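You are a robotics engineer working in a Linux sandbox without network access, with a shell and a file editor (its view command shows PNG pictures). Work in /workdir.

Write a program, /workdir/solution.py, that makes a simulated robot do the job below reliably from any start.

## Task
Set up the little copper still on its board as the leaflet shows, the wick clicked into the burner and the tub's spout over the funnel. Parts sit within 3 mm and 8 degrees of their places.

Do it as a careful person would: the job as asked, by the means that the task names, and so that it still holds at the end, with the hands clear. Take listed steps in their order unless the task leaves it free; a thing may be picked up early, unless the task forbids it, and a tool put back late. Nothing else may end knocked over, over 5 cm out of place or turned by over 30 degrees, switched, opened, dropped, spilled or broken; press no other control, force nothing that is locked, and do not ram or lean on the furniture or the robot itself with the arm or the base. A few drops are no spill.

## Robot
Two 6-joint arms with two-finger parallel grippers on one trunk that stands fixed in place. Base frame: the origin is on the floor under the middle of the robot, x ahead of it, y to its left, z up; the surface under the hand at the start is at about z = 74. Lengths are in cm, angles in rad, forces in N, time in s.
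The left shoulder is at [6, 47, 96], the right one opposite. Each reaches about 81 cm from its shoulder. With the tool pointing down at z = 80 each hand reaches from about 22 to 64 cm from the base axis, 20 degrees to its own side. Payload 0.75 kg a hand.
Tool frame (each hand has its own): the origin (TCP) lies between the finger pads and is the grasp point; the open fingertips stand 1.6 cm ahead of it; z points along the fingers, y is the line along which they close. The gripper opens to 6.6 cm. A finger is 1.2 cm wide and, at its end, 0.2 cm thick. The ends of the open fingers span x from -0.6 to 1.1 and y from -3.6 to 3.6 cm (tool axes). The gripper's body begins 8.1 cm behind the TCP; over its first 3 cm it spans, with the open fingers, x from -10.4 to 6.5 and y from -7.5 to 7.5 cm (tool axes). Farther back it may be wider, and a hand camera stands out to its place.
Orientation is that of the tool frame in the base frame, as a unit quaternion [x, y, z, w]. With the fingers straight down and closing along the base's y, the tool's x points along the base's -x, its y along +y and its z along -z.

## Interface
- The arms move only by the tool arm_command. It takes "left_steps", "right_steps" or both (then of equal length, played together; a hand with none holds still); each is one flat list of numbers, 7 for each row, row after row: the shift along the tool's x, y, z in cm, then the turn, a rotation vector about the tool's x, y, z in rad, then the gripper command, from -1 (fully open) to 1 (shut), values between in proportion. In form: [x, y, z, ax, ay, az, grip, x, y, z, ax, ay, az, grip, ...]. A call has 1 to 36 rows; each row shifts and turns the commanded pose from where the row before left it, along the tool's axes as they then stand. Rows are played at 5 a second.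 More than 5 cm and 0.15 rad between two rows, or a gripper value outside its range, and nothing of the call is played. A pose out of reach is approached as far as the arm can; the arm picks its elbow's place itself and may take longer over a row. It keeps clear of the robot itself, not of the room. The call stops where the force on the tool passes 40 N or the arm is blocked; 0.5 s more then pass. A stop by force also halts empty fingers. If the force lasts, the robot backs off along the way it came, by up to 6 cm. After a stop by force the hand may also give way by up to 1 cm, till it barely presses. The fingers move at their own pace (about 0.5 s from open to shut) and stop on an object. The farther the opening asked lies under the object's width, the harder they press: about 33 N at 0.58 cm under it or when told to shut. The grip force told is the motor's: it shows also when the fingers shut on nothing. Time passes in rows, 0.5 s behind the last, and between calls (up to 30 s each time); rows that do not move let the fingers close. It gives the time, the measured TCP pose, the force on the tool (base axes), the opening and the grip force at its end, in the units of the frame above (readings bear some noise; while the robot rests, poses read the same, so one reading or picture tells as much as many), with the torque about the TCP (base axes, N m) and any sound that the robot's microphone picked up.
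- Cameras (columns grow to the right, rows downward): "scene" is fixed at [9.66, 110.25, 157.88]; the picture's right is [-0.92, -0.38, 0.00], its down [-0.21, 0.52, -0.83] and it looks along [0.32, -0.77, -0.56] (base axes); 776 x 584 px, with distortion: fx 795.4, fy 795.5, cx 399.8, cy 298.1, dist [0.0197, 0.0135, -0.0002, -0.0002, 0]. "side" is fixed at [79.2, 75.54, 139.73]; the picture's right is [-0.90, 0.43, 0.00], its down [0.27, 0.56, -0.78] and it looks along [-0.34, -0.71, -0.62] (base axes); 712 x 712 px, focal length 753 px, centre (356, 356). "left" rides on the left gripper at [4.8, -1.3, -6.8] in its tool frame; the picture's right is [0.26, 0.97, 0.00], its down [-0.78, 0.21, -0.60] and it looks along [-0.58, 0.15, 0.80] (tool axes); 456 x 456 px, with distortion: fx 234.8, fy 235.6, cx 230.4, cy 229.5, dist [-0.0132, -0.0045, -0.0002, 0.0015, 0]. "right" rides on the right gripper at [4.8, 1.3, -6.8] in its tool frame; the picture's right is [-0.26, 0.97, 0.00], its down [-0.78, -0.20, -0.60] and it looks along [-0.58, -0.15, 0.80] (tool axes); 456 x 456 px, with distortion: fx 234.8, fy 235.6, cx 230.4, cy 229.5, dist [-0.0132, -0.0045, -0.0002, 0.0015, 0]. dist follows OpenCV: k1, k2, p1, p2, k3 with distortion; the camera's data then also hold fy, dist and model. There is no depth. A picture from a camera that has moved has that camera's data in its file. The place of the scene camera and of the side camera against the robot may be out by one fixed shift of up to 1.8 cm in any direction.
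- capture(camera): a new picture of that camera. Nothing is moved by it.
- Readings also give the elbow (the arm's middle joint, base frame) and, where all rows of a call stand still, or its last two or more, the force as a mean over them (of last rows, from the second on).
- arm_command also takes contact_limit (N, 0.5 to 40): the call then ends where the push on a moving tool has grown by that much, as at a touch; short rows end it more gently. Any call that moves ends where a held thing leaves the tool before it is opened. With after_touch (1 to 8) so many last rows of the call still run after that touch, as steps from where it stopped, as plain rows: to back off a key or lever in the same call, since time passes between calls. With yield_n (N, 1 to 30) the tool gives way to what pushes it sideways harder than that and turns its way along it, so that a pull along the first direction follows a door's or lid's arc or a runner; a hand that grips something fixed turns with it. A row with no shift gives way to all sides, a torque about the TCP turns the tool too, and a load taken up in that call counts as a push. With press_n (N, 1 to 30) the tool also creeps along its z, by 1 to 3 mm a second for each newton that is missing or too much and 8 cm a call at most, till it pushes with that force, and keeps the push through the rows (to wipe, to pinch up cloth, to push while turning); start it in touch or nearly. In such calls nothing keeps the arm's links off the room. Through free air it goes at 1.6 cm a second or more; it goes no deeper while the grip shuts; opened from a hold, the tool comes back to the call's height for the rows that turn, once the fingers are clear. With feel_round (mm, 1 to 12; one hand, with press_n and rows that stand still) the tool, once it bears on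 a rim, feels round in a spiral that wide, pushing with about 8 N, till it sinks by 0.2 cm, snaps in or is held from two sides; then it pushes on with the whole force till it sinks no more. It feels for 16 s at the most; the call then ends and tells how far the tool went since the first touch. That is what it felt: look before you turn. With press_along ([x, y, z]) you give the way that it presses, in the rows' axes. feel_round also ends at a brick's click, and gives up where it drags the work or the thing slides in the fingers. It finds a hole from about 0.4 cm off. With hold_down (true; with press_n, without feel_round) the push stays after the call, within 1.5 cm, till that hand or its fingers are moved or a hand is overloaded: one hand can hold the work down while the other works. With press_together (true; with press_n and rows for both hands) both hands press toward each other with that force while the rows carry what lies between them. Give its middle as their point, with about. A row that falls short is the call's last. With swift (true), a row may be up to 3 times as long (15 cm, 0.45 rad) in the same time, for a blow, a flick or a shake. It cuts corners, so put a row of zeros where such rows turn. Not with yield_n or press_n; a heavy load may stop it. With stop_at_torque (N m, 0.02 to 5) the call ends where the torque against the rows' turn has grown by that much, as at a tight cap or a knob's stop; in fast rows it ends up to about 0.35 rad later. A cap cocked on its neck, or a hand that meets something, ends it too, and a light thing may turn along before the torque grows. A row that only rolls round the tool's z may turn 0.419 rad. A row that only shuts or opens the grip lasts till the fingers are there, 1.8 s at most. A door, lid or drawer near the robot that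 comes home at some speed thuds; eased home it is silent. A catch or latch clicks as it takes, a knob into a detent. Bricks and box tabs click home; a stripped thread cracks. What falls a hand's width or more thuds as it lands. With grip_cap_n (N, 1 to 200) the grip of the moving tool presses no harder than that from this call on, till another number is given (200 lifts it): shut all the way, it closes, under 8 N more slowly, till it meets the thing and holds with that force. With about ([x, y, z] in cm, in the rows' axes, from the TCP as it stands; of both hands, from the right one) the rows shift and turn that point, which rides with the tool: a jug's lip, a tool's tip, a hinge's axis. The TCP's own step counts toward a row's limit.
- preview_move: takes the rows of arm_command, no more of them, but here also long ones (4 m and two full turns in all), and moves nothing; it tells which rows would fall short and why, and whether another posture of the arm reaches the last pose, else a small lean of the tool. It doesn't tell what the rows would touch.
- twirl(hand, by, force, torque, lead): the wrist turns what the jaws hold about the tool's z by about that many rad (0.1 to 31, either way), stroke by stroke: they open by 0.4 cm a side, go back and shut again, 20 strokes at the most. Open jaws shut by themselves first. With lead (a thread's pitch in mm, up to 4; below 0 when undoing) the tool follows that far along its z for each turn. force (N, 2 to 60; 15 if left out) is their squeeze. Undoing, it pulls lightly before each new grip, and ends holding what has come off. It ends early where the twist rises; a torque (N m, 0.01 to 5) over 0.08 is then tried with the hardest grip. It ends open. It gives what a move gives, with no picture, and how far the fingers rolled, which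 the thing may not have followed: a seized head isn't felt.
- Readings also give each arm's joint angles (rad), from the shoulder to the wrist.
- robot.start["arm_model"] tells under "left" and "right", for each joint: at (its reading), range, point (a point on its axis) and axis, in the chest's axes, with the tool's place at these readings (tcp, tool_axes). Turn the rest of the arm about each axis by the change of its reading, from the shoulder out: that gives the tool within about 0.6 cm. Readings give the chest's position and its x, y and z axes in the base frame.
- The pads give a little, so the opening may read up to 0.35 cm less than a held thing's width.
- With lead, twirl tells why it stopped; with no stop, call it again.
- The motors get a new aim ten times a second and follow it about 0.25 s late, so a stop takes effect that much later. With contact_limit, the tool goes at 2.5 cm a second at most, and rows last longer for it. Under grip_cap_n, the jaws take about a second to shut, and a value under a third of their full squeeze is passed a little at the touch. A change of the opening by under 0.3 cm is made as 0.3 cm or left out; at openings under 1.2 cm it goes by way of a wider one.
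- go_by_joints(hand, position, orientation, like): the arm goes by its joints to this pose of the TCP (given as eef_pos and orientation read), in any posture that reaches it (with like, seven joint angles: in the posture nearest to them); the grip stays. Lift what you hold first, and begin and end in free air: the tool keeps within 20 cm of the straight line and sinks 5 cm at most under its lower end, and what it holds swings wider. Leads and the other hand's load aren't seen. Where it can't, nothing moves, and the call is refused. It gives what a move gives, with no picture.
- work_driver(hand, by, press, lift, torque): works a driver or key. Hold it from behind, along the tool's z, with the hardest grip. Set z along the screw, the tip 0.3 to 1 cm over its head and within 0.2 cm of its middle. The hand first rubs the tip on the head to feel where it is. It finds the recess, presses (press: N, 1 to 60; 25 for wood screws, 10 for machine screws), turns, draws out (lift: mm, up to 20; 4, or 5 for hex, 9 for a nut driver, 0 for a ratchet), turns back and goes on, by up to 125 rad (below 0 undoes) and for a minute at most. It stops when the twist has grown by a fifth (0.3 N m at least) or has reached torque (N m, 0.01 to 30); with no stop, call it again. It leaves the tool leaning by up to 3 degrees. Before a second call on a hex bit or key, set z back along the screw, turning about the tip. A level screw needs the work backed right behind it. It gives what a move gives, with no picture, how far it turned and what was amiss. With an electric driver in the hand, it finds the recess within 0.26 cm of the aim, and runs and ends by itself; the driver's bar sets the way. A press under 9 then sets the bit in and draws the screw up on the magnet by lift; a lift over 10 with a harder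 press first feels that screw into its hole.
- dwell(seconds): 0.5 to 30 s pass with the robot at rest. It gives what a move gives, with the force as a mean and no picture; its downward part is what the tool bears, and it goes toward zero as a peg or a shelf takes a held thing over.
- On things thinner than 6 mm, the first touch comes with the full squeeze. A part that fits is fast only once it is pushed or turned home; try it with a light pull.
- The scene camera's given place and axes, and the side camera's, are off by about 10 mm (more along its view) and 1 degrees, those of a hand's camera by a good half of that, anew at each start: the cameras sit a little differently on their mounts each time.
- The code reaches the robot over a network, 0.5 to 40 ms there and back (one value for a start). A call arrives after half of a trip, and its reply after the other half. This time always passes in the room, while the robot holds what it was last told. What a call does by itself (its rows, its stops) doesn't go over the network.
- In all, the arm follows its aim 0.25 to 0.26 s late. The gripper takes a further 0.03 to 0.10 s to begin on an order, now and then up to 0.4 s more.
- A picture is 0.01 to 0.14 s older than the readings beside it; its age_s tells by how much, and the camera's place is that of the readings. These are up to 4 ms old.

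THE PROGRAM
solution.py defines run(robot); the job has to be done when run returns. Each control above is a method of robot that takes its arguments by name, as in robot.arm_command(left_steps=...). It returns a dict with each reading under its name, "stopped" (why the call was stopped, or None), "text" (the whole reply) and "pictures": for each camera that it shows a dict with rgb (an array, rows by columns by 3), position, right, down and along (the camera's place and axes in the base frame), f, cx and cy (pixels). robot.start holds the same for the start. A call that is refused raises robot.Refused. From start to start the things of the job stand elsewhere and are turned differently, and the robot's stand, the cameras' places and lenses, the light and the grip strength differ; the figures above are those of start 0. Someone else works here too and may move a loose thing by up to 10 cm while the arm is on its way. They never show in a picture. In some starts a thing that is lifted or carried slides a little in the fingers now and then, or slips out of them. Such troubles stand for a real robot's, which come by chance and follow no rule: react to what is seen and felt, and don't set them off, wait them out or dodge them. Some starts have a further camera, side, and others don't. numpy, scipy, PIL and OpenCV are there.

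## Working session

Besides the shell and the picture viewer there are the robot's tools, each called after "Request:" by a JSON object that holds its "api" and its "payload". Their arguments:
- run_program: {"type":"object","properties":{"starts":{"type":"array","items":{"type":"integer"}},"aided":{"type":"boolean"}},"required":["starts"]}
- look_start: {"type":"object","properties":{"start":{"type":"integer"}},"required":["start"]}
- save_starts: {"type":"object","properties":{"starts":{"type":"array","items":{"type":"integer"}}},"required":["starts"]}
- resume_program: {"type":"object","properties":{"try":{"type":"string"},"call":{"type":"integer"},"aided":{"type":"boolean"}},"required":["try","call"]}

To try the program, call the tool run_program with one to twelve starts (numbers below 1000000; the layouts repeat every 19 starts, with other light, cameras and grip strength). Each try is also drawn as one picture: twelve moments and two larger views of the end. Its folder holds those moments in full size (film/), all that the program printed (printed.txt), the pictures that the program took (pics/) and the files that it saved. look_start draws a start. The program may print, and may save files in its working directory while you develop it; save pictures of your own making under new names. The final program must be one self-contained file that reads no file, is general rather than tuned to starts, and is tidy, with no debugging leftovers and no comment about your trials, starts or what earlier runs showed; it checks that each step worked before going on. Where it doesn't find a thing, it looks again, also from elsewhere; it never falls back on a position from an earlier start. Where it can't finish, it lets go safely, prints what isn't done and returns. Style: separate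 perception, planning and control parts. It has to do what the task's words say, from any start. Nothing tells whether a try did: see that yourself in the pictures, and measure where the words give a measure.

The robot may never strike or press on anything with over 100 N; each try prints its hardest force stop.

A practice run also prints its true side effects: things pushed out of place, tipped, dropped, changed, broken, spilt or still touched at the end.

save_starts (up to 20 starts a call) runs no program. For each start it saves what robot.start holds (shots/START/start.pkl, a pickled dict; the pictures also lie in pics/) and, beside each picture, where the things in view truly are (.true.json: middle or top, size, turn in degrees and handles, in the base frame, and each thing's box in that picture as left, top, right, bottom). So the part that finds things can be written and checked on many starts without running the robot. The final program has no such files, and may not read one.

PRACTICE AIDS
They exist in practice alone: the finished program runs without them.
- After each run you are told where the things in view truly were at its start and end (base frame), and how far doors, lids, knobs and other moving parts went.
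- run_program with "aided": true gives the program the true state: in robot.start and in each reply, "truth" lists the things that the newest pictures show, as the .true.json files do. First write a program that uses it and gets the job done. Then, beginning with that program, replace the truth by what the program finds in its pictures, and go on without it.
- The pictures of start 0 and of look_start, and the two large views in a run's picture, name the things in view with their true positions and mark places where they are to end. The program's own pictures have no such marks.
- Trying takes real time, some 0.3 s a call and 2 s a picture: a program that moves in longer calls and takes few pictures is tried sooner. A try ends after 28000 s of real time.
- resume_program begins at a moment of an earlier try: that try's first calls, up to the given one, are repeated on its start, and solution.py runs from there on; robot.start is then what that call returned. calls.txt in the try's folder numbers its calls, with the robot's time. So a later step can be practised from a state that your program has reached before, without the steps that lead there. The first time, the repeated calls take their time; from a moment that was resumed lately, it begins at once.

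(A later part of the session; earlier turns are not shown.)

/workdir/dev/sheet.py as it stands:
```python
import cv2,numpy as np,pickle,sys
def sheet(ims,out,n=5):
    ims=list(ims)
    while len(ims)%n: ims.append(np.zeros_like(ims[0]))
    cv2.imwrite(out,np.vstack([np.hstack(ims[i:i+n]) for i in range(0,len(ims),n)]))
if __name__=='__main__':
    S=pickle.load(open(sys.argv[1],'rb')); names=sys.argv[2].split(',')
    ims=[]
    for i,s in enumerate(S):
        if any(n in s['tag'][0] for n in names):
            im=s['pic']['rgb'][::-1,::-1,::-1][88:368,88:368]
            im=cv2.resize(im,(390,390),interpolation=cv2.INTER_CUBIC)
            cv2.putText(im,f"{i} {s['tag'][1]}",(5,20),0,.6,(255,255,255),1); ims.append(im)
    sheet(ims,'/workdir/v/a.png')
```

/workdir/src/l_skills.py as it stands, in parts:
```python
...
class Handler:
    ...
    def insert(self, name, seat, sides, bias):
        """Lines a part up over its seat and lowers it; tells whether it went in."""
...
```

```bash
cd /workdir && cat src/k_rig.py src/l_skills.py src/m_job.py
```

```text
# =====================================================================================
# Control: both arms with their cameras, moving about and looking
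# =====================================================================================

ALIKE = ("thermometer", "sieve", "funnel")


class Rig:
    def __init__(self, robot):
        self.robot, self.belief, self.mounts = robot, Belief(), {}
        self.arms = {side: Arm(robot, side) for side in SIDES}
        self.doubted, self.searches = set(), 1
        for side, arm in self.arms.items():
            self.mounts[side] = inverse(arm.linkage.tool(arm.joints)) @ Picture(side, robot.start["pictures"][side]).told
            self.belief.add_arm(side, arm.joints, self.mounts[side])
            with self.moving(side):
                arm.restate_aim()

    @contextmanager
    def moving(self, side):
        """Lends out an arm, and tells the belief afterwards where it has got to."""
        try:
            yield self.arms[side]
        finally:
            self.belief.move_arm(side, self.arms[side].joints, self.arms[side].width)

    def held(self, side):
        return next((name for name in self.belief.things() if self.belief.parent[name] == side), None)

    def picture(self, side):
        """The camera's told pose gives the joints more finely than their own readings do."""
        picture = Picture(side, self.robot.capture(camera=side)["pictures"][side])
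        with self.moving(side) as arm:
            arm.joints = arm.linkage.solve(picture.told @ inverse(self.mounts[side]))
        picture.arms = {name: (arm.joints, arm.width) for name, arm in self.arms.items()}
        return picture

    def look(self, sides, watched):
        """Updates the belief from these cameras; returns each thing's best score."""
        scores = {}
        for picture in [self.picture(side) for side in sides]:
            for name, score in track(self.belief, picture, watched).items():
                scores[name] = max(score, scores.get(name, 0))
        self.doubted = {name for name in self.doubted | set(scores)
                        if scores.get(name, 0) < (SURE if name in self.doubted else 0.5)}
        return scores

    def glide(self, side, tool, pace=0.5):
        """Moves the tool along a straight line, as far as the arm reaches."""
        linkage, start = self.belief.linkage(side), self.belief.pose(side)
        step = difference(tool, start)
        path = linkage.solve(nudged(start, np.linspace(0, step, int(np.linalg.norm(step) / 2.5) + 2)[1:]))
        path = list(takewhile(lambda joints: linkage.room(joints) > -0.05, path))
        if path:
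            with self.moving(side) as arm:
                arm.follow(path, pace)

    def rise(self, side, least=0.0):
        """Lifts a hand, and what it holds, straight up out of the loose things."""
        height = max(least, CRUISE - Space(self.belief, side).lowest(self.belief.joints[side][None], OPEN)[0])
        if height > 0.8:
            self.glide(side, shifted(self.belief.pose(side), height * UP))

    def travel(self, side, postures, opening=None):
        """Goes to the first of these postures; the other arm makes way if it is near any of them."""
        other = other_side(side)
        self.rise(side)
        if Space(self.belief, side).crowded(postures, self.belief.joints[other]):
            self.park(other)
        try:
            self._route(side, postures[0], opening)
        except NoWay:
            self.park(other)
            self._route(side, postures[0], opening)

    def _route(self, side, goal, opening):
        space = Space(self.belief, side, [self.belief.joints[other_side(side)]])
        with self.moving(side) as arm:
            path = space.route(arm.joints, goal, max(arm.width, opening or 0))
            if opening is not None:
                arm.grip = grip_for(opening)
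            arm.follow(path, 0.7)

    def park(self, side):
        linkage = self.arms[side].linkage
        joints = linkage.solve(pose((30, -40 * linkage.sign, 103), tool_axes(0, 0.1)))
        if effort(joints, self.arms[side].joints) > 0.05:
            self.rise(side)
            self._route(side, joints, None)

    def take_view(self, side, target, subjects, **wishes):
        """Brings a free hand's camera to a view of a point; tells whether there is one."""
        busy = wishes.pop("busy", [self.belief.joints[other_side(side)]])
        joints = None if self.held(side) else plan_view(self.belief, side, target, subjects, busy, **wishes)
        if joints is None:
            return False
        try:
            self.rise(side)
            self._route(side, joints, OPEN)
        except NoWay:
            return False
        return True

    def survey(self, plan, count=5):
        """Pictures of the table from above, by the free hands."""
        pictures = []
        for side in (side for side in SIDES if not self.held(side)):
            if not self.held(other_side(side)):
                self.park(other_side(side))
            for _ in range(count):
                view = plan.next_view(self.belief, side)
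                if view:
                    self.travel(side, view[0][None], view[1])
                    pictures.append(self.picture(side))
                    self._calibrate(pictures[-1])
                    plan.note(self.belief, side)
        return pictures

    def _calibrate(self, picture):
        """The fingers in a picture show how the camera sits on its mount."""
        fit = Fit(self.belief, picture, [(picture.side, sign) for sign in FINGERS])
        if len(fit.scores) == 2 and min(fit.scores.values()) > 0.85:
            fit.commit()

    def close_ups(self, name, distance):
        """Pictures from two sides of the place where a thing is believed to be."""
        target, pictures, across = self.belief.pose(name)[:3, 3], [], None
        sides = sorted(SIDES, key=lambda side: np.linalg.norm(Linkage.nominal(side).base[:3, 3] - target))
        for side in (sides[0], sides[0], sides[1], sides[1]):
            if len(pictures) < 2 and not self.held(side):
                if not self.held(other_side(side)):
                    self.park(other_side(side))
                if self.take_view(side, target, [name], across=across, distance=distance):
                    pictures.append(self.picture(side))
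                    across = target - pictures[-1].told[:3, 3]
        return pictures

    def search(self, pictures, names, tipped=False):
        """Looks for things in earlier pictures; returns those that were not found."""
        found = find_things(self.belief, pictures, names, tipped)
        for side, arm in self.arms.items():
            self.belief.move_arm(side, arm.joints, arm.width)
        self.doubted -= set(found)
        return [name for name in names if name not in found]

    def find_again(self, name):
        """Looks for a thing where it was last seen, then around there, then all over the table."""
        pictures, plan = [], Survey(self.searches)
        self.searches += 1
        for distance in (16, 28) if name in self.belief.shape else ():
            pictures += self.close_ups(name, distance)
            if pictures and not self.search(pictures, [name], tipped=True):
                return
        for _ in range(2):
            if not self.search(self.survey(plan, 4), [name], tipped=True):
                return
        raise Trouble(f"the {name} is not to be found")

# =====================================================================================
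# Control: taking a part, setting it down and pressing the wick home
# =====================================================================================


class Handler:
    SETTLED = (0.07, 0.07, 0.02, 0.004, 0.004, 0.03)
    HIGH = 0.25
    RETRIES = [(0, 0, 0), (0, 0, 0), (0.1, 0, 0), (-0.1, 0, 0), (0, 0.1, 0), (0, -0.1, 0)]

    def __init__(self, rig):
        self.rig, self.belief = rig, rig.belief

    def inch(self, side, step, tip=(0, 0, 0), tolerance=0.045):
        with self.rig.moving(side) as arm:
            arm.inch(step, tip, tolerance)

    def slide(self, side, shift):
        with self.rig.moving(side) as arm:
            arm.slide(shift)

    def lift(self, side, height):
        self.rig.glide(side, shifted(self.belief.pose(side), height * UP), 0.12)

    def set_opening(self, side, opening, force=200.0):
        with self.rig.moving(side) as arm:
            arm.set_opening(opening, force)
        self.belief.loosen((side, "slack"), Belief.SLACK)

    def confirm(self, sides, name, must_show=True):
        """Looks whether a thing, or what it rests on, is where it is believed to be."""
        scores = self.rig.look(sides, [name, self.belief.root(name)])
        shown = [scores[link] for link in self.belief.chain(name) if link in scores]
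        if max(shown, default=not must_show) < SURE:
            self.rig.doubted.add(self.belief.root(name))
            raise Trouble(f"the {name} is not where it was believed to be")

    def grasp(self, name, column, hold):
        rig, belief, side = self.rig, self.belief, column.side
        planned = belief.pose(name)

        def grip():
            return belief.pose(name) @ inverse(planned) @ column.tool

        rig.travel(side, column.postures(belief), hold.approach_opening)
        for height in ((column.rise + HOVER) / 2, HOVER):
            self.confirm([side], name, must_show=False)
            if np.linalg.norm(belief.pose(name)[:3, 3] - planned[:3, 3]) > 1.5:
                raise Trouble(f"the {name} has moved")
            rig.glide(side, shifted(grip(), height * UP))
        self.confirm([side], name)
        for attempt in range(3):
            step = difference(shifted(grip(), (1.2 - 0.2 * attempt) * UP), belief.pose(side))
            if attempt == 0 or np.linalg.norm(step[:2]) > 0.1:
                self.inch(side, step * np.repeat([1, attempt == 0], 3), tolerance=0.08)
                self.confirm([side], name)
        for _ in range(3):
            height = belief.pose(side)[2, 3] - grip()[2, 3]
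            if height > 0.08:
                self.slide(side, -height * UP)
                rig.look([side], [name])
        self.set_opening(side, 0, hold.force)
        if not -0.45 < rig.arms[side].width - hold.width < 0.3:
            self.set_opening(side, hold.approach_opening)
            rig.doubted.add(name)
            raise Trouble(f"the fingers did not close on the {name} as they should")

    def pick(self, name, column):
        self.grasp(name, column, HOLDS[name])
        self.belief.hand_over(name, column.side)
        jolt(self.belief, name, 0.1)
        self.lift(column.side, HOVER)
        self.check_hold(name, [column.side], 0.1)
        self.rig.rise(column.side, column.rise - HOVER)

    def press_wick(self):
        """Holds the wick by its top and pushes it down, harder and harder, until it clicks."""
        rig, column = self.rig, plan_press(self.belief)
        side, arm, sides = column.side, self.rig.arms[column.side], [column.side]
        if rig.take_view(other_side(side), self.belief.pose("wick")[:3, 3] + UP, ["wick", "burner"],
                         busy=column.postures(self.belief), across=column.tool[:3, 2] - column.tool[:3, 0]):
            sides.insert(0, other_side(side))
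        self.grasp("wick", column, WICK_BY_ITS_TOP)
        pushed, clicked = 0.0, False
        while not clicked and pushed < 7 and np.linalg.norm(arm.reply[side + "_contact_force"]) < 33:
            self.slide(side, -0.5 * UP)
            pushed, clicked = pushed + 0.5, "click" in arm.reply["text"]
            log('push',pushed,arm.reply[side+'_contact_force'],arm.reply[side+'_eef_pos'],arm.reply[side+'_orientation'],G['truth'].get('wick',np.eye(4))[:3,3])
            if clicked: log(arm.reply['text'],list(arm.reply))
        self.slide(side, pushed * UP)
        jolt(self.belief, "wick", 0.3)
        self.set_opening(side, WICK_BY_ITS_TOP.release_opening)
        self.lift(side, HOVER)
        self.confirm(sides, "wick")
        rig.rise(side)
        self.settle("wick", SEATS["wick"])
        if not clicked:
            raise Trouble("the wick has not clicked")

    def check_hold(self, name, sides, size):
        """Measures how a part lies in the hand, where it may have slid by about size."""
        belief, side, hold = self.belief, self.belief.parent[name], HOLDS[name]
        jolt(belief, name, size)
        seen = self.rig.look(sides, [name]).get(name, 0) >= SURE
        pads = apply(inverse(belief.value[name]), grid([0.19], (-hold.width / 2, hold.width / 2), [1.3]))
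        between = np.min([solid.distance(apply(inverse(solid.place), pads)) for solid in SHAPES[name]], 0).max() < 0.4
        if not (seen and between and self.rig.arms[side].width > hold.width - 0.6):
            raise Trouble(f"the {name} has slipped")

    def free_hand(self, side):
        """After a trouble: sets down what the hand still holds, and lifts the hand clear."""
        rig, belief, name = self.rig, self.belief, self.rig.held(side)
        if name:
            try:
                self.check_hold(name, [side], 0.25)
            except Trouble:
                belief.add_thing(name, pose((*belief.pose(name)[:2, 3], TABLE)), np.ones(6))
                rig.doubted.add(name)
                self.set_opening(side, HOLDS[name].release_opening)
            else:
                rig.rise(side, HOVER)
                self.place(name, plan_refuge(belief, name))
        rig.rise(side)

    def place(self, name, seat):
        rig, belief, side = self.rig, self.belief, self.belief.parent[name]
        column = plan_drop(belief, name, seat)
        postures, sides = column.postures(belief), [side]
        rig.travel(side, postures)
        mouth = seat_pose(belief, seat)[:3, 3] + seat.depth * UP
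        if seat.base and rig.take_view(other_side(side), mouth, [name, seat.base], busy=postures,
                                       across=column.tool[:3, 2] - column.tool[:3, 0]):
            sides.insert(0, other_side(side))
        if seat.base:
            self.confirm(sides, seat.base)
        self.check_hold(name, sides, 0.1)
        for bias in self.RETRIES:
            if self.insert(name, seat, sides, np.array(bias)):
                return self.release(name, seat, sides, column.rise)
        raise Trouble(f"the {name} does not go into its place")

    def lacking(self, name, seat, goal):
        """The shift that would bring a held part to an offset from its seat."""
        return seat_error(self.belief, name, seat)[:3] + goal

    def steer(self, name, seat, sides, goal, turn=False):
        """Brings a held part to an offset from its seat, through free air, and looks."""
        belief, side = self.belief, self.belief.parent[name]
        step = seat_error(belief, name, seat) + np.r_[goal, 0, 0, 0]
        step[3:] *= turn and np.linalg.norm(step[3:]) > (0.008 if name == "pipe" else 0.015)
        tool = nudged(belief.pose(name), step) @ inverse(belief.value[name])
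        if goal[2] > seat.depth + 2:
            self.rig.glide(side, tool)
        else:
            move = difference(tool, belief.pose(side)) * np.repeat([1, step[3:].any()], 3)
            self.inch(side, move, belief.value[name][:3, 3], 0.1 if turn else 0.045)
        jolt(belief, name, 0.02)
        self.rig.look(sides, [name])

    def lower(self, name, seat, sides, goal):
        """Lowers a held part toward an offset from its seat, where it may touch, and looks."""
        belief, side = self.belief, self.belief.parent[name]
        shift = self.lacking(name, seat, goal)
        self.slide(side, shift * (1, 1, 1) if np.linalg.norm(shift[:2]) > 0.12 else shift * UP)
        jolt(belief, name, 0.06)
        belief.loosen((side, "slack"), 0.5 * Belief.SLACK)
        for support in belief.chain(seat.base):
            jolt(belief, support, 0.02)
        self.rig.look(sides, [name])

    def insert(self, name, seat, sides, bias):
        """Lines a part up over its seat and lowers it; tells whether it went in."""
        self.steer(name, seat, sides, bias + (seat.depth + HOVER) * UP, turn=True)
        self.steer(name, seat, sides, bias + (seat.depth + 1.3) * UP, turn=True)
        for gap in (0.6, 0.5, 0.4, 0.35, 0.3):
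            self.steer(name, seat, sides, bias + (seat.depth + gap) * UP)
            if np.linalg.norm(self.lacking(name, seat, bias)[:2]) < (0.06 if seat.base else 0.3):
                break
        end = seat.early or -0.15
        for height in [*np.arange(seat.depth - 0.5, end + 0.4, -1.5), end]:
            for _ in range(2):
                self.lower(name, seat, sides, bias + height * UP)
                if -self.lacking(name, seat, 0)[2] < max(height, 0) + self.HIGH:
                    break
            else:
                return False
        return True

    def release(self, name, seat, sides, rise):
        belief, side = self.belief, self.belief.parent[name]
        belief.hand_over(name, seat.base)
        self.set_opening(side, HOLDS[name].release_opening)
        jolt(belief, name, 0.1)
        self.rig.look(sides, [name])
        self.lift(side, HOVER)
        jolt(belief, name, 0.05)
        self.confirm(sides, name)
        self.rig.rise(side, rise - HOVER)
        self.settle(name, seat)

    def settle(self, name, seat):
        """Checks that a part sits on its seat, and tells the belief that it rests there."""
        error = seat_error(self.belief, name, seat)
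        if seat.base and (np.linalg.norm(error[:2]) > 0.3 or not -self.HIGH - 0.1 - seat.early < error[2] < 0.3
                          or np.linalg.norm(error[3:]) > 6 * DEG):
            self.belief.hand_over(name, None)
            raise Trouble(f"the {name} does not sit in its place")
        if seat.base:
            place = nudged(self.belief.pose(name), error * (0, 0, not seat.early, 1, 1, 0))
            self.belief.add_thing(name, place, self.SETTLED, seat.base)

# =====================================================================================
# The job
# =====================================================================================

SEARCH_ORDER = [(name,) for name in ("board", "holder", "leaflet", "boiler", "tub", "trivet", "pillar", "coil", "helmet",
                                     "burner", "flask")] + [ALIKE, ("wick",)]


class Job:
    PATIENCE = 14

    def __init__(self, robot):
        self.rig = Rig(robot)
        self.belief, self.handler = self.rig.belief, Handler(self.rig)
        self.todo = list(SEATS)

    def take_stock(self):
        self.belief.add_thing("holder", pose(), np.zeros(6))
        self.belief.add_thing("pipe", IN_HOLDER["pipe"], (0.08, 0.08, 0.05, 0.015, 0.01, 0.01), "holder")
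        pictures = self.rig.survey(Survey())
        for names in SEARCH_ORDER:
            self.rig.doubted.update(self.rig.search(pictures, names))
        self.rig.doubted.add("wick")

    def step(self):
        rig, belief, name = self.rig, self.belief, self.todo[0]
        for side in SIDES:
            if rig.held(side):
                self.handler.free_hand(side)
        lost = [other for other in ("board", "holder", *self.todo) if other in rig.doubted
                and (other != "wick" or other == name) and belief.parent.get(other) is None]
        if lost:
            return rig.find_again(lost[0])
        if name == "wick" and belief.parent[name] == "burner":
            self.handler.press_wick()
            return self.todo.remove(name)
        move = plan_clearing(belief, self.todo[1:]) or plan_move(belief, name)
        self.handler.pick(move.name, move.column)
        self.handler.place(move.name, move.seat)
        if move.seat is SEATS[name] and name != "wick":
            self.todo.remove(name)

    def run(self):
        self.take_stock()
        troubles = 0
        while self.todo and troubles < self.PATIENCE:
            try:
                self.step()
            except Trouble as trouble:
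                troubles += 1
                print("Trying again:", trouble)
        for side in SIDES:
            self.rig.park(side)
```

```bash
cd /workdir && cat dev/harness.py dev/see.py dev/util.py dev/ed.py; cat solution.py; ls dev runs
```

```text
import os
os.environ['OMP_NUM_THREADS']='1'; os.environ['OPENBLAS_NUM_THREADS']='1'
exec(open('/workdir/dev/util.py').read())
import traceback,functools
cv2.setNumThreads(1)
np.set_printoptions(precision=2,suppress=True,linewidth=200)
LOGF=None; G=dict(n=0,t=0.,truth={},t0=time.time(),depth=0,pic=0)
def log(*a):
    global LOGF
    if LOGF is None: LOGF=open('log.txt','w'); os.makedirs('looks',exist_ok=True)
    print('%6.1f c%d'%(G['t'],G['n']),' '*G['depth'],*a,file=LOGF,flush=True)
class Spy:
    def __init__(s,r): s.r=r; s.start=r.start; s.Refused=r.Refused
    def __getattr__(s,k):
        f=getattr(s.r,k)
        def g(**kw):
            out=f(**kw); G['n']+=1; G['t']=out.get('time_s',G['t'])
            if k=='capture' and out.get('truth'): G['truth']=truth_poses(out['truth'])
            if out.get('stopped') or 'sound' in out.get('text','').lower() or 'heard' in out.get('text','').lower(): log('REPLY',k,out.get('stopped'),[l for l in out['text'].split('\n') if 'sound' in l.lower() or 'heard' in l.lower()])
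            G['last']=out if k!='capture' else G.get('last')
            return out
        return g
def short(a):
    if isinstance(a,Column): return 'col(%s %s lean%d b%d rise%.1f)'%(a.side,a.tool[:3,3],angle_between(-a.tool[:3,2],UP)/DEG,heading(-a.tool[:3,0])/DEG,a.rise)
    if isinstance(a,Seat): return 'seat(%s %s)'%(a.base,a.place[:3,3] if a.base is None else '')
    if isinstance(a,np.ndarray): return str(a) if a.size<=6 else '..'
    if isinstance(a,list) and a and not isinstance(a[0],str): return '..'
    if isinstance(a,float): return '%.2f'%a
    return str(a)[:60]
def trace(cls,*names):
    for n in names:
        def mk(f,n):
            def g(s,*a,**k):
                log(n,*map(short,a)); G['depth']+=1
                try: return f(s,*a,**k)
                except Trouble as e: log('TROUBLE in',n,e); raise
                finally: G['depth']-=1
            return g
        if hasattr(cls,n): setattr(cls,n,mk(getattr(cls,n),n))
trace(Handler,'pick','place','insert','release','press_wick','free_hand'); trace(Rig,'park','survey','find_again','take_view'); trace(Job,'recover','inspect')
_track=track
def track(B,pic,watched):
    G['pic']+=1; i=G['pic']; B0=B.branch(); t=time.process_time(); sc=_track(B,pic,watched); t=time.process_time()-t
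    pickle.dump(({k:v for k,v in B0.__dict__.items() if k!='shape'}|dict(shape=list(B0.shape)),pic.side,pic.arms,watched,dict(rgb=cv2.imencode('.png',pic.rgb)[1],f=pic.focal[0],fy=pic.focal[1],cx=pic.centre[0],cy=pic.centre[1],dist=pic.dist,position=pic.told[:3,3],right=pic.told[:3,0],down=pic.told[:3,1],along=pic.told[:3,2]),B.value,B.parent,G['truth']),open('looks/%03d.pkl'%i,'wb')) if not G.get('light') else None
    w=watched[0] if watched else None; extra=''
    if w in SEATS and B.parent.get(w) in SIDES:
        extra='inhand %s'%difference(B.value[w],B0.value[w])[:3]
    elif w in B.value: extra='moved %s'%difference(B.pose(w),B0.pose(w))[:3]
    log('L%d %s %s=%d'%(i,pic.side[0],w,100*sc.get(w,-.01)),extra,'|',' '.join('%s%d'%(n[:3],100*v) for n,v in sc.items() if n!=w),'w%.2f'%pic.arms[pic.side][1])
    return sc
for _n in ('steer','lower'):
    def mk(f,n):
        def g(s,name,seat,sides,goal,**k):
            f(s,name,seat,sides,goal,**k); side=s.belief.parent[name]; T=G['truth']; tr=''
            if name in T and seat.base in T and name not in('pipe','wick'): tr='true %s'%(apply(T[seat.base],seat.place[:3,3])-T[name][:3,3]+goal)
            log(n,'h%.2f lack %s tilt %s doubt %.2f'%(goal[2],s.lacking(name,seat,goal),(seat_error(s.belief,name,seat)[3:]/DEG).round(1),s.belief.doubt(name,seat.base)),tr,'F',np.array(s.rig.arms[side].reply[side+'_contact_force']).round())
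        return g
    setattr(Handler,_n,mk(getattr(Handler,_n),_n))
_open=Handler.set_opening
def so(s,side,o,*a):
    _open(s,side,o,*a); log('opening %.2f -> %.2f'%(o,s.rig.arms[side].width))
Handler.set_opening=so
_settle=Handler.settle
def se(s,name,seat): log('settle',name,seat_error(s.belief,name,seat)*[1,1,1,57,57,57]); return _settle(s,name,seat)
Handler.settle=se
_ft=find_things
def find_things(B,pics,names,tipped=False):
    t=time.process_time(); m=_ft(B,pics,names,tipped)
    log('found',names,len(pics),{n:(round(float(v),2),B.pose(n)[:3,3].round(1).tolist(),int(angle_between(B.pose(n)[:3,2],UP)/DEG),int(heading(B.pose(n)[:3,0 if upright(B.pose(n)) else 2])/DEG)) for n,v in m.items()},'%.1fs'%(time.process_time()-t)); return m
def dump_state(job):
    B=job.belief; r=job.rig
    S=dict(B={k:v for k,v in B.__dict__.items() if k!='shape'}|dict(shape=list(B.shape)),mounts=r.mounts,doubted=r.doubted,job={k:v for k,v in job.__dict__.items() if k not in('rig','belief','handler','take_stock')},
        arms={s:{k:v for k,v in a.__dict__.items() if k not in('robot','reply','linkage')} for s,a in r.arms.items()})
    pickle.dump(S,open('state_%d.pkl'%G['n'],'wb')); log('STATE',G['n'],job.todo[:1])
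_step=Job.step
def step_(s): dump_state(s); return _step(s)
Job.step=step_
def resumed(robot,path):
    S=pickle.load(open('/workdir/runs/'+path,'rb')); G['n']=int(path.split('_')[-1][:-4])
    class Quiet:
        start=dict(robot.start); Refused=robot.Refused
    job=Job.__new__(Job); job.__dict__.update(S['job']); rig=job.rig=Rig.__new__(Rig); B=job.belief=rig.belief=Belief(); B.__dict__=S['B']
    B.shape={n:SHAPES[n] if n in SHAPES else FINGERS[n[1]] for n in B.shape}
    rig.robot,rig.mounts,rig.doubted,rig.searches,rig.arms=robot,S['mounts'],S['doubted'],1,{}
    for s,d in S['arms'].items():
        a=rig.arms[s]=Arm.__new__(Arm); a.__dict__.update(d); a.robot,a.linkage,a.reply=robot,Linkage.nominal(s),{s+'_contact_force':[0,0,0]}
    job.handler=Handler(rig); job.take_stock=lambda:None
    _d=dump_state
    return job
def guarded(f):
    def run(robot):
        try: f(Spy(robot))
        except Exception: log(traceback.format_exc()); print(traceback.format_exc()[-300:])
        log('END real %.0f cpu %.0f'%(time.time()-G['t0'],time.process_time()))
    return run
# python dev/see.py RUN i j k ... [half=..]: overlays of looks (belief after the look)
exec(open('/workdir/dev/util.py').read())
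class U(pickle.Unpickler):
    def find_class(s,m,n): return globals()[n] if n in globals() and not m.startswith(('numpy','scipy')) else super().find_class(m,n)
def load_look(run,i):
    B0,side,arms,w,d,val,par,T=U(open(f'/workdir/runs/{run}/looks/{i:03d}.pkl','rb')).load()
    D=B0; B0=Belief(); B0.__dict__=D; B0.shape={n:SHAPES[n] if n in SHAPES else FINGERS[n[1]] for n in D['shape']}
    d['rgb']=cv2.imdecode(d['rgb'],1); p=Picture(side,d); p.arms=arms; B=B0.branch(); B.value,B.parent=val,par
    return B0,B,p,w,T
if __name__=='__main__':
    o=dict(half=100,n=3,raw=0); o.update({a.split('=')[0]:int(a.split('=')[1]) for a in sys.argv[2:] if '=' in a}); ims=[]
    for i in [int(a) for a in sys.argv[2:] if '=' not in a]:
        B0,B,p,w,T=load_look(sys.argv[1],i)
        c=None if o['half']>=228 else p.project(B.pose((p.side,'camera')),apply(B.pose(w[0]),(0,0,1)))
        z=1290/o['n']/2/o['half']
        im=draw(p,None,c,o['half'],z,1.3) if o['raw'] else overlay(B,p,centre=c,half=o['half'],zoom=z,gain=1.3,r=10)
        cv2.putText(im,f'{i} {p.side}',(5,18),0,.55,(255,255,255),1); ims.append(im)
    sheet(ims,'/workdir/v/a.png',o['n'])
exec(open('/workdir/dev/load.py').read())
sys.path.insert(0,'/workdir/dev')
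from sheet import sheet
SHORT={'plug':'wick'}
def truth_poses(T):
    out={}
    for t in T:
        n=t['name'].split()[-1]; n=SHORT.get(n,n)
        if n not in SHAPES: continue
        c=np.array(t['centre']); R=rot_z(t['yaw']*DEG); p=np.r_[c[:2],t['foot_top_z'][0]]
        if n=='tub': p=p-2.1*R[:,0]
        if n=='leaflet': p=p-9.65*R[:,1]; p[2]=74
        if n=='wick' and t['tilt']: R=R@rot_y(-t['tilt']*DEG); p=c-1.3*R[:,2]
        out[n]=pose(p,R)
    return out
def draw(pic,o,centre=None,half=228,zoom=1.4,gain=1.,r=12):
    im=cv2.convertScaleAbs(pic.rgb[...,::-1].copy(),alpha=gain)
    if centre is None: centre=pic.size/2
    M=np.array([[-zoom,0,zoom*(half+centre[0])],[0,-zoom,zoom*(half+centre[1])]],float)
    im=cv2.warpAffine(im,M,(int(2*half*zoom),)*2,flags=cv2.INTER_CUBIC)
    if o is not None:
      for p,c in zip(o.pixels,o.contour):
        q=M[:,:2]@p+M[:,2]
        if (q>-5).all() and (q<2*half*zoom+5).all(): cv2.circle(im,tuple((q*16).astype(int).tolist()),r,(255,255,0) if c else (255,0,255),-1,cv2.LINE_AA,4)
    return im
def overlay(B,pic,names=None,**k):
    bodies={n:b for n,b in B.bodies().items() if n!=(pic.side,'palm')}
    return draw(pic,Outline(pic,B.pose((pic.side,'camera')),bodies,names or list(B.shape)),**k)
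def jr(r,h): return np.array(r[h+'_joint angles'])[[0,1,3,4,5,6]]
def load_survey(path):
    D=pickle.load(open(path,'rb')); st=D['start']; B=Belief(); M={}
    for h in SIDES:
        M[h]=inverse(Linkage.nominal(h).tool(jr(st,h)))@Picture(h,st['pictures'][h]).told; B.add_arm(h,jr(st,h),M[h]); B.move_arm(h,jr(st,h),6.6)
    for s in D['shots']:
        h=s['side']; s['P']=Picture(h,s['pic']); s['joints'][h]=Linkage.nominal(h).solve(s['P'].told@inverse(M[h]))
    def at(s):
        for h in SIDES: B.move_arm(h,s['joints'][h],s['width'][h])
    for s in D['shots'][1:]+D['shots'][:1]:
        at(s); h=s['side']; f=Fit(B,s['P'],[(h,1),(h,-1)])
        if min(f.scores.values())>.85: f.commit()
    T={}
    for s in [st]+D['shots']: T.update(truth_poses(s['truth']))
    return D,B,at,T
def prep(k):
    D,B,at,T=load_survey(f'/workdir/runs/016_start{k}/survey.pkl'); pics=[]
    for s in D['shots']: s['P'].arms={h:(s['joints'][h],s['width'][h]) for h in SIDES}; pics.append(s['P'])
    return B,pics,T
def sub(p,*pairs):
    p='/workdir/'+p; s=open(p).read()
    for a,b in zip(pairs[::2],pairs[1::2]):
        assert a in s,(p,a)
        s=s.replace(a,b)
    open(p,'w').write(s)
def between(p,a,b,new):
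    p='/workdir/'+p; s=open(p).read(); i=s.index(a); j=s.index(b,i) if b else len(s)
    open(p,'w').write(s[:i]+new+s[j:])
exec(open('/workdir/dev/harness.py').read())
@guarded
def run(robot):
    job=Job(robot); job.todo=job.todo[:2]; job.PATIENCE=4; Handler.HIGH=.3; Handler.RETRIES=Handler.RETRIES[:2]
    job.run()
dev:
__pycache__
all.sh
ba1.pkl
ba1.py
ba2.pkl
ba2.py
base0.py
both.sh
col.pkl
ed.py
fing.pkl
fing1.py
fing2.pkl
fing2.py
handbox.txt
handview.py
harness.py
ident.py
kin.py
lab.pkl
lib.py
load.py
models0.py
montage.py
noise.py
partlib.py
parts.txt
parts_fit.txt
plot.py
see.py
sheet.py
show2.py
t1.py
t2.py
t3.py
t4.py
t5.py
t6.py
t7.py
t8.py
util.py

runs:
002_start0
003_start0
004_start12
005_start10
006_start0
007_start0
008_start0
009_start0
010_start0
011_start0
012_start0
013_start0
014_start0
015_start0
016_start19
016_start20
016_start21
016_start22
016_start23
016_start24
016_start25
016_start26
016_start27
016_start28
017_start7
018_start7
019_start13
019_start14
019_start8
019_start9
020_start14
020_start7
020_start8
020_start9
021_start7
022_start7
022_start8
023_start1
023_start14
023_start7
023_start8
024_start1
024_start14
024_start7
024_start8
025_start0
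025_start1
025_start2
025_start4
```

```bash
cd /workdir && for k in 0 1 2 4; do echo == $k; grep -v " L[0-9]" runs/025_start$k/log.txt | cut -c1-200 | grep -v "steer\|lower\|opening\|park" | head -70; done
```

```text
== 0
   1.5 c2  survey <<run_path>.Survey object at 0x7f7a32699fd0>
  33.4 c24  found ('board',) 10 {'board': (1.11, [53.1, 5.1, 74.0], 0, -89)} 3.6s
  33.4 c24  found ('holder',) 10 {'holder': (1.11, [35.4, 1.0, 74.0], 0, -88)} 5.0s
  33.4 c24  found ('leaflet',) 10 {'leaflet': (0.97, [72.8, 9.5, 74.0], 0, -87)} 3.5s
  33.4 c24  found ('boiler',) 10 {'boiler': (1.12, [62.1, 28.7, 74.0], 0, -113)} 2.3s
  33.4 c24  found ('tub',) 10 {'tub': (1.12, [59.5, -27.8, 74.0], 0, -25)} 2.4s
  33.4 c24  found ('trivet',) 10 {'trivet': (1.0, [46.2, 27.6, 74.0], 0, 165)} 2.5s
  33.4 c24  found ('pillar',) 10 {'pillar': (1.15, [64.9, -38.4, 74.0], 0, -172)} 1.9s
  33.4 c24  found ('coil',) 10 {'coil': (1.15, [65.5, -7.9, 74.0], 0, 176)} 2.2s
  33.4 c24  found ('helmet',) 10 {'helmet': (1.06, [52.1, 43.7, 74.0], 0, -111)} 1.4s
  33.4 c24  found ('burner',) 10 {'burner': (1.02, [42.9, 47.7, 74.0], 0, -67)} 1.5s
  33.4 c24  found ('flask',) 10 {'flask': (1.14, [62.9, -18.1, 74.0], 0, 158)} 1.8s
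  33.4 c24  found ('thermometer', 'sieve', 'funnel') 10 {'thermometer': (1.03, [40.1, 15.5, 74.0], 0, -1), 'sieve': (1.08, [67.3, 11.0, 74.0], 0, 146), 'funnel': (1.15, [44.5, -21.0, 74.0], 0, 30)} 9.
  33.4 c24  found ('wick',) 10 {'wick': (0.83, [35.3, 31.8, 75.0], 88, -130)} 9.5s
  33.4 c24  STATE 24 ['burner']
  33.4 c24  pick burner col(left [42.89 47.58 76.59] lean20 b72 rise10.5)
  89.9 c52  place burner seat(board )
  94.2 c53   take_view right [53.29 12.8  76.  ] ['burner', 'board']
  99.3 c58   insert burner seat(board ) ['right', 'left'] [0 0 0]
 109.9 c73   release burner seat(board ) ['right', 'left'] 9.10
 116.8 c80    settle burner [-0.   -0.11 -0.12 -0.29 -0.5   0.  ]
 116.8 c80  STATE 80 ['wick']
 116.8 c80  find_again wick
 121.7 c81   take_view left [35.3  31.82 74.98] ['wick']
 126.3 c83   take_view left [35.3  31.82 74.98] ['wick']
 130.7 c85   found ['wick'] 2 {'wick': (0.75, [71.5, -2.9, 74.5], 62, -64)} 3.8s
 130.7 c85  STATE 85 ['wick']
 130.7 c85  STATE 85 ['wick']
 130.7 c85  STATE 85 ['wick']
 130.7 c85  STATE 85 ['wick']
 137.3 c86  END real 193 cpu 63
== 1
   1.6 c2  survey <<run_path>.Survey object at 0x7f74d13a9fd0>
  35.1 c24  found ('board',) 10 {'board': (1.12, [46.4, 0.8, 74.0], 0, -80)} 3.6s
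  35.1 c24  found ('holder',) 10 {'holder': (1.12, [30.8, -6.1, 74.0], 0, -89)} 5.2s
  35.1 c24  found ('leaflet',) 10 {'leaflet': (0.95, [67.9, -0.1, 74.0], 0, -83)} 3.7s
  35.1 c24  found ('boiler',) 10 {'boiler': (1.13, [52.2, 25.4, 74.0], 0, 172)} 2.4s
  35.1 c24  found ('tub',) 10 {'tub': (1.09, [52.1, -26.6, 74.0], 0, 16)} 2.8s
  35.1 c24  found ('trivet',) 10 {'trivet': (1.01, [38.0, 24.5, 74.0], 0, 163)} 2.3s
  35.1 c24  found ('pillar',) 10 {'pillar': (1.13, [42.0, -24.9, 74.0], 0, 140)} 1.8s
  35.1 c24  found ('coil',) 10 {'coil': (1.11, [51.5, -41.0, 74.0], 0, 60)} 2.3s
  35.1 c24  found ('helmet',) 10 {'helmet': (1.11, [50.8, 38.5, 74.0], 0, 141)} 1.9s
  35.1 c24  found ('burner',) 10 {'burner': (1.09, [40.0, 40.0, 74.0], 0, 148)} 1.7s
  35.1 c24  found ('flask',) 10 {'flask': (1.09, [33.1, -38.7, 74.0], 0, 27)} 1.5s
  35.1 c24  found ('thermometer', 'sieve', 'funnel') 10 {'thermometer': (1.01, [60.9, -0.9, 74.0], 0, 0), 'sieve': (1.11, [62.1, 31.5, 74.0], 0, 179), 'funnel': (1.14, [40.5, -34.4, 74.0], 0, -29)} 9.
  35.1 c24  found ('wick',) 10 {'wick': (0.92, [38.7, 33.2, 74.5], 79, -16)} 7.0s
  35.1 c24  STATE 24 ['burner']
  35.1 c24  pick burner col(left [39.98 39.9  76.59] lean19 b58 rise10.5)
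  80.1 c40  place burner seat(board )
  83.9 c41   take_view right [44.93  8.69 75.99] ['burner', 'board']
  90.2 c46   insert burner seat(board ) ['right', 'left'] [0 0 0]
 100.5 c60   release burner seat(board ) ['right', 'left'] 9.11
 107.2 c67    settle burner [ 0.04  0.01 -0.12 -0.09 -0.49  0.  ]
 107.2 c67  STATE 67 ['wick']
 107.2 c67  find_again wick
 113.1 c69   take_view left [38.71 33.21 74.45] ['wick']
 116.3 c71   take_view left [38.71 33.21 74.45] ['wick']
 121.0 c73   found ['wick'] 2 {'wick': (0.82, [38.6, 33.4, 75.1], 91, -18)} 4.4s
 121.0 c73  STATE 73 ['wick']
 121.0 c73  pick wick col(left [40.22 33.1  76.29] lean9 b-18 rise10.4)
 141.2 c82   TROUBLE in pick the wick is not where it was believed to be
 141.2 c82  STATE 82 ['wick']
 141.2 c82  find_again wick
 141.2 c82   take_view left [38.82 33.4  74.77] ['wick']
 148.3 c85   take_view left [38.82 33.4  74.77] ['wick']
 153.4 c87   found ['wick'] 2 {'wick': (0.8, [65.6, 2.5, 75.1], 85, -77)} 3.0s
 153.4 c87  STATE 87 ['wick']
 153.4 c87  STATE 87 ['wick']
 153.4 c87  STATE 87 ['wick']
 159.2 c88  END real 216 cpu 70
== 2
   1.5 c2  survey <<run_path>.Survey object at 0x7f7edeb71fd0>
  34.5 c24  found ('board',) 10 {'board': (1.13, [48.1, 5.4, 74.0], 0, -89)} 4.0s
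  34.5 c24  found ('holder',) 10 {'holder': (1.11, [31.2, -0.6, 74.0], 0, -90)} 4.9s
  34.5 c24  found ('leaflet',) 10 {'leaflet': (1.02, [67.3, 3.5, 74.0], 0, -85)} 3.2s
  34.5 c24  found ('boiler',) 10 {'boiler': (1.14, [63.6, 40.0, 74.0], 0, 145)} 2.5s
  34.5 c24  found ('tub',) 10 {'tub': (1.1, [58.2, -16.5, 74.0], 0, -169)} 2.7s
  34.5 c24  found ('trivet',) 10 {'trivet': (1.03, [42.0, 29.1, 74.0], 0, 106)} 2.2s
  34.5 c24  found ('pillar',) 10 {'pillar': (1.14, [58.5, -27.6, 74.0], 0, -175)} 2.0s
  34.5 c24  found ('coil',) 10 {'coil': (1.14, [38.9, -39.9, 74.0], 0, -53)} 2.1s
  34.5 c24  found ('helmet',) 10 {'helmet': (1.09, [44.4, 42.0, 74.0], 0, 151)} 1.4s
  34.5 c24  found ('burner',) 10 {'burner': (1.13, [53.9, 25.7, 74.0], 0, -139)} 1.9s
  34.5 c24  found ('flask',) 10 {'flask': (1.1, [33.9, -27.1, 74.0], 0, 54)} 1.8s
  34.5 c24  found ('thermometer', 'sieve', 'funnel') 10 {'thermometer': (0.93, [59.8, 0.9, 74.0], 0, -168), 'sieve': (1.11, [39.2, 54.7, 74.0], 0, -87), 'funnel': (1.14, [37.7, -17.5, 74.0], 0, -9)} 8
  34.5 c24  found ('wick',) 10 {'wick': (0.97, [57.7, 17.1, 74.9], 92, 43)} 9.4s
  34.5 c24  STATE 24 ['burner']
  34.5 c24  pick burner col(left [53.84 25.8  76.59] lean20 b-9 rise10.5)
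  78.6 c38  place burner seat(board )
  80.4 c39   take_view right [47.75 13.32 75.98] ['burner', 'board']
  86.9 c44   insert burner seat(board ) ['right', 'left'] [0 0 0]
  99.2 c62   insert burner seat(board ) ['right', 'left'] [0 0 0]
 133.4 c105   TROUBLE in place the burner does not go into its place
 133.4 c105  STATE 105 ['burner']
 133.4 c105  free_hand left
 135.9 c107   place burner seat(None [52. 52. 74.])
 141.4 c109    insert burner seat(None [52. 52. 74.]) ['left'] [0 0 0]
 149.3 c119    release burner seat(None [52. 52. 74.]) ['left'] 10.50
 156.1 c124     settle burner [ 0.    0.04 -0.18 -0.48  0.34  0.  ]
 156.1 c124  pick burner col(left [51.99 51.94 76.72] lean10 b19 rise10.3)
 169.1 c138  place burner seat(board )
 177.4 c140   take_view right [47.79 13.16 75.97] ['burner', 'board']
 183.2 c145   insert burner seat(board ) ['right', 'left'] [0 0 0]
 218.6 c189   release burner seat(board ) ['right', 'left'] 9.14
 226.0 c196    settle burner [ 0.04  0.06 -0.13 -0.07 -0.33  0.  ]
 226.0 c196  STATE 196 ['wick']
 226.0 c196  pick wick col(left [58.59 18.13 76.15] lean10 b47 rise10.6)
 233.4 c200   TROUBLE in pick the wick has moved
 233.4 c200  STATE 200 ['wick']
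 233.4 c200  STATE 200 ['wick']
 244.7 c203  END real 318 cpu 76
== 4
   1.5 c2  survey <<run_path>.Survey object at 0x7f3a35ea9fd0>
  34.5 c24  found ('board',) 10 {'board': (1.12, [52.9, 2.6, 74.0], 0, -98)} 4.4s
  34.5 c24  found ('holder',) 10 {'holder': (1.08, [29.0, 3.4, 74.0], 0, -90)} 3.9s
  34.5 c24  found ('leaflet',) 10 {'leaflet': (0.98, [69.7, 7.8, 74.0], 0, -96)} 3.4s
  34.5 c24  found ('boiler',) 10 {'boiler': (1.16, [60.8, 40.7, 74.0], 0, -149)} 2.4s
  34.5 c24  found ('tub',) 10 {'tub': (1.03, [32.4, -25.5, 74.0], 0, -58)} 2.8s
  34.5 c24  found ('trivet',) 10 {'trivet': (1.0, [44.1, 29.0, 74.0], 0, 41)} 3.0s
  34.5 c24  found ('pillar',) 10 {'pillar': (1.08, [56.3, -34.0, 74.0], 0, -157)} 2.0s
  34.5 c24  found ('coil',) 10 {'coil': (1.03, [45.4, -19.4, 74.0], 0, 105)} 2.1s
  34.5 c24  found ('helmet',) 10 {'helmet': (1.09, [55.8, 53.4, 74.0], 0, 36)} 1.1s
  34.5 c24  found ('burner',) 10 {'burner': (1.09, [44.6, 51.5, 74.0], 0, -76)} 1.5s
  34.5 c24  found ('flask',) 10 {'flask': (1.02, [49.5, -37.6, 74.0], 0, 131)} 1.7s
  34.5 c24  found ('thermometer', 'sieve', 'funnel') 10 {'thermometer': (1.01, [54.1, 31.4, 74.0], 0, -150), 'sieve': (1.1, [35.8, 45.3, 74.0], 0, -71), 'funnel': (1.12, [37.1, 14.3, 74.0], 0, -47)} 7
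  34.5 c24  found ('wick',) 10 {'wick': (0.91, [32.1, 29.5, 75.0], 90, 143)} 6.0s
  34.5 c24  STATE 24 ['burner']
  34.5 c24  pick burner col(left [44.49 51.3  76.59] lean19 b63 rise10.5)
  78.6 c38  place burner seat(board )
  83.2 c39   take_view right [54.17 10.59 76.01] ['burner', 'board']
  88.1 c44   insert burner seat(board ) ['right', 'left'] [0 0 0]
 115.3 c80   release burner seat(board ) ['right', 'left'] 9.09
 122.2 c87    settle burner [-0.04  0.08 -0.09 -0.   -0.04  0.  ]
 122.2 c87  STATE 87 ['wick']
 122.2 c87  find_again wick
 127.2 c88   take_view left [32.05 29.49 74.95] ['wick']
 131.5 c90   take_view left [32.05 29.49 74.95] ['wick']
 136.3 c92   found ['wick'] 2 {'wick': (0.85, [67.1, 2.1, 74.5], 61, -92)} 2.8s
 136.3 c92  STATE 92 ['wick']
 136.3 c92  STATE 92 ['wick']
 136.3 c92  STATE 92 ['wick']
 136.3 c92  STATE 92 ['wick']
 141.9 c93  END real 198 cpu 58
```

View /workdir/start0/pics/000_side.png

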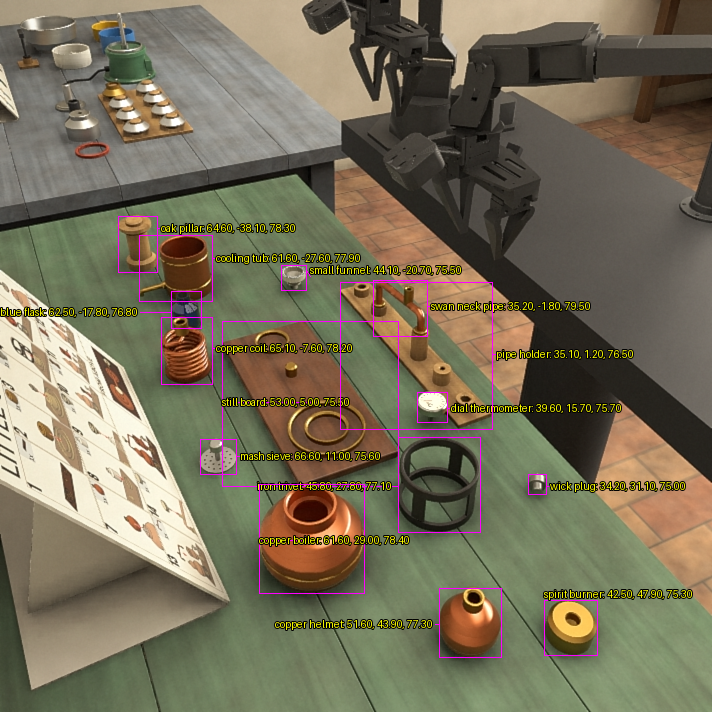

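```bash
cd /workdir && ls runs/025_start0 runs/025_start0/pics | head -80; cat runs/025_start0/calls.txt | tail -12; cat dev/load.py dev/sheet.py; cat dev/t5.py dev/t7.py dev/all.sh
```

```text
runs/025_start0:
calls.txt
film
film.png
log.txt
looks
pics
printed.txt
solution.py
state_24.pkl
state_80.pkl
state_85.pkl

runs/025_start0/pics:
000_left.json
000_left.png
000_right.json
000_right.png
000_scene.json
000_scene.png
000_side.json
000_side.png
006_left.json
006_left.png
008_left.json
008_left.png
010_left.json
010_left.png
013_left.json
013_left.png
015_left.json
015_left.png
019_right.json
019_right.png
021_right.json
021_right.png
024_right.json
024_right.png
026_right.json
026_right.png
028_right.json
028_right.png
031_left.json
031_left.png
033_left.json
033_left.png
035_left.json
035_left.png
037_left.json
037_left.png
044_left.json
044_left.png
051_left.json
051_left.png
054_left.json
054_left.png
056_left.json
056_left.png
059_left.json
059_left.png
065_right.json
065_right.png
066_left.json
066_left.png
067_right.json
067_right.png
068_left.json
068_left.png
070_right.json
070_right.png
071_left.json
071_left.png
073_right.json
073_right.png
074_left.json
074_left.png
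080_right.json
080_right.png
081_left.json
081_left.png
75 111.4 s capture
76 111.4 s capture
77 114.9 s arm_command
78 114.9 s capture
79 114.9 s capture
80 116.8 s arm_command
81 121.7 s arm_command
82 126.3 s arm_command
83 126.3 s capture
84 130.7 s arm_command
85 130.7 s capture
86 137.3 s arm_command
import glob,sys,pickle,os,time
for _f in sorted(glob.glob('/workdir/src/*.py')):
    exec(compile(open(_f).read(),_f,'exec'))
np.set_printoptions(precision=1,suppress=True,linewidth=170)
import cv2,numpy as np,pickle,sys
def sheet(ims,out,n=5):
    ims=list(ims)
    while len(ims)%n: ims.append(np.zeros_like(ims[0]))
    cv2.imwrite(out,np.vstack([np.hstack(ims[i:i+n]) for i in range(0,len(ims),n)]))
if __name__=='__main__':
    S=pickle.load(open(sys.argv[1],'rb')); names=sys.argv[2].split(',')
    ims=[]
    for i,s in enumerate(S):
        if any(n in s['tag'][0] for n in names):
            im=s['pic']['rgb'][::-1,::-1,::-1][88:368,88:368]
            im=cv2.resize(im,(390,390),interpolation=cv2.INTER_CUBIC)
            cv2.putText(im,f"{i} {s['tag'][1]}",(5,20),0,.6,(255,255,255),1); ims.append(im)
    sheet(ims,'/workdir/v/a.png')
exec(open('/workdir/dev/util.py').read())
ORDER=[(n,) for n in 'board holder leaflet boiler tub trivet pillar coil helmet burner flask'.split()]+[('thermometer','sieve','funnel'),('wick',)]
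if sys.argv[2]=='19': print([(int(round(angle_between(r[:3,2],UP)/DEG)),round(float(r[2,3])-74,1)) for r in resting_poses('wick')])
for k in map(int,sys.argv[2:]):
    D,B,at,T=load_survey(f'/workdir/runs/016_start{k}/survey.pkl'); pics=[]; t0=time.time(); line=''
    for s in D['shots']: s['P'].arms={h:(s['joints'][h],s['width'][h]) for h in SIDES}; pics.append(s['P'])
    B.add_thing('holder',pose(),np.zeros(6)); B.add_thing('pipe',IN_HOLDER['pipe'],(.08,.08,.05,.015,.01,.01),'holder')
    for g in ORDER:
      marks=find_things(B,pics,g)
      for n in g:
        if n not in marks: print(k,n,'NOT FOUND'); continue
        e=difference(B.pose(n),T[n]); eb=difference(B.pose('board'),T['board'])
        if n=='wick': e[:3]=apply(B.pose(n),[0,0,1.3])-apply(T[n],[0,0,1.3]); e[5]=angle_between(B.pose(n)[:3,2],T[n][:3,2])
        bad=np.linalg.norm(e[:3]-eb[:3])>1.2 or (n in('board','holder','pipe','tub','leaflet','wick') and abs(e[5])>.1)
        line+=' %s %d'%(n[:3],100*marks[n])
        if bad: print(k,n.ljust(8),'err',e[:3],int(e[5]/DEG),int(angle_between(B.pose(n)[:3,2],UP)/DEG))
    print(k,line,round(time.time()-t0),flush=True)
exec(open('/workdir/dev/util.py').read())
import json
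def world(k):
    st=pickle.load(open(f'/workdir/shots/{k}/start.pkl','rb')); T={}
    for f in glob.glob(f'/workdir/shots/{k}/**/*.true.json',recursive=True):
        j=json.load(open(f)); T.update(truth_poses(j if isinstance(j,list) else j['things']))
    B=Belief()
    for h in SIDES:
        q=Linkage.nominal(h).solve(pose((30,-38*Linkage.nominal(h).sign,103),tool_axes(0,.1)))
        B.add_arm(h,q,inverse(Linkage.nominal(h).tool(jr(st,h)))@Picture(h,st['pictures'][h]).told); B.move_arm(h,q,6.6)
    for n,p in T.items(): B.add_thing(n,p,np.zeros(6))
    return B,T
if __name__=='__main__':
  for k in map(int,sys.argv[2:]):
    B,T=world(k); t0=time.time(); line=''; todo=[n for n in SEATS]
    while todo:
        n=todo[0]
        try: m=plan_clearing(B,todo[1:]) or plan_move(B,n)
        except Trouble as e:
            line+=' %s XX'%n[:3]; B.add_thing(n,seat_pose(B,SEATS[n]),np.zeros(6)); todo.pop(0); continue
        n=m.name; h=m.column.side; g=seat_pose(B,m.seat); B.joints[h]=m.column.postures(B)[-1]; B.hand_over(n,h)
        try: c=plan_drop(B,n,m.seat)
        except Trouble: line+=' DROPFAIL'; c=m.column
        line+=' %s %s%d'%(n[:3],h[0],round(angle_between(-c.tool[:3,2],UP)/DEG))
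        if m.seat is SEATS[n]:
            todo.pop(0); P=c.postures(B); B.joints[h]=P[0]; tg=g[:3,3]+m.seat.depth*UP; o=other_side(h)
            q=plan_view(B,o,tg,[n,m.seat.base],P,c.tool[:3,2]-c.tool[:3,0])
            if q is None: line+='(-)'
            else:
                d=tg-(B.linkage(o).tool(q)@B.value[o,'camera'])[:3,3]
                line+='(%d)'%(np.linalg.norm(d))
        else: line+='->%d,%d'%tuple(g[:2,3])
        B.add_thing(n,g,np.zeros(6))
    print(k,line,round(time.time()-t0),flush=True)
export OMP_NUM_THREADS=1; (python $1 q 0 1 2 3 4 5 6 7 8 9 > /tmp/a.txt 2>&1 &  python $1 q 10 11 12 13 14 15 16 17 18 > /tmp/b.txt 2>&1; wait); cat /tmp/a.txt /tmp/b.txt
```

```bash
cd /workdir && cat > /tmp/v.py <<'E'
import cv2,glob,sys
sys.path.insert(0,'/workdir/dev')
from sheet import sheet
ims=[]
for k in (0,1,4):
    f=sorted(glob.glob(f'/workdir/runs/025_start{k}/pics/*_left.png'))
    for p in f[-2:]:
        im=cv2.imread(p)[::-1,::-1].copy(); cv2.putText(im,f'{k} {p[-12:-4]}',(5,18),0,.55,(255,255,255),1); ims.append(cv2.resize(im,(430,430)))
sheet(ims,'/workdir/v/a.png',3)
E
python /tmp/v.py
```

```text
(no output)
```

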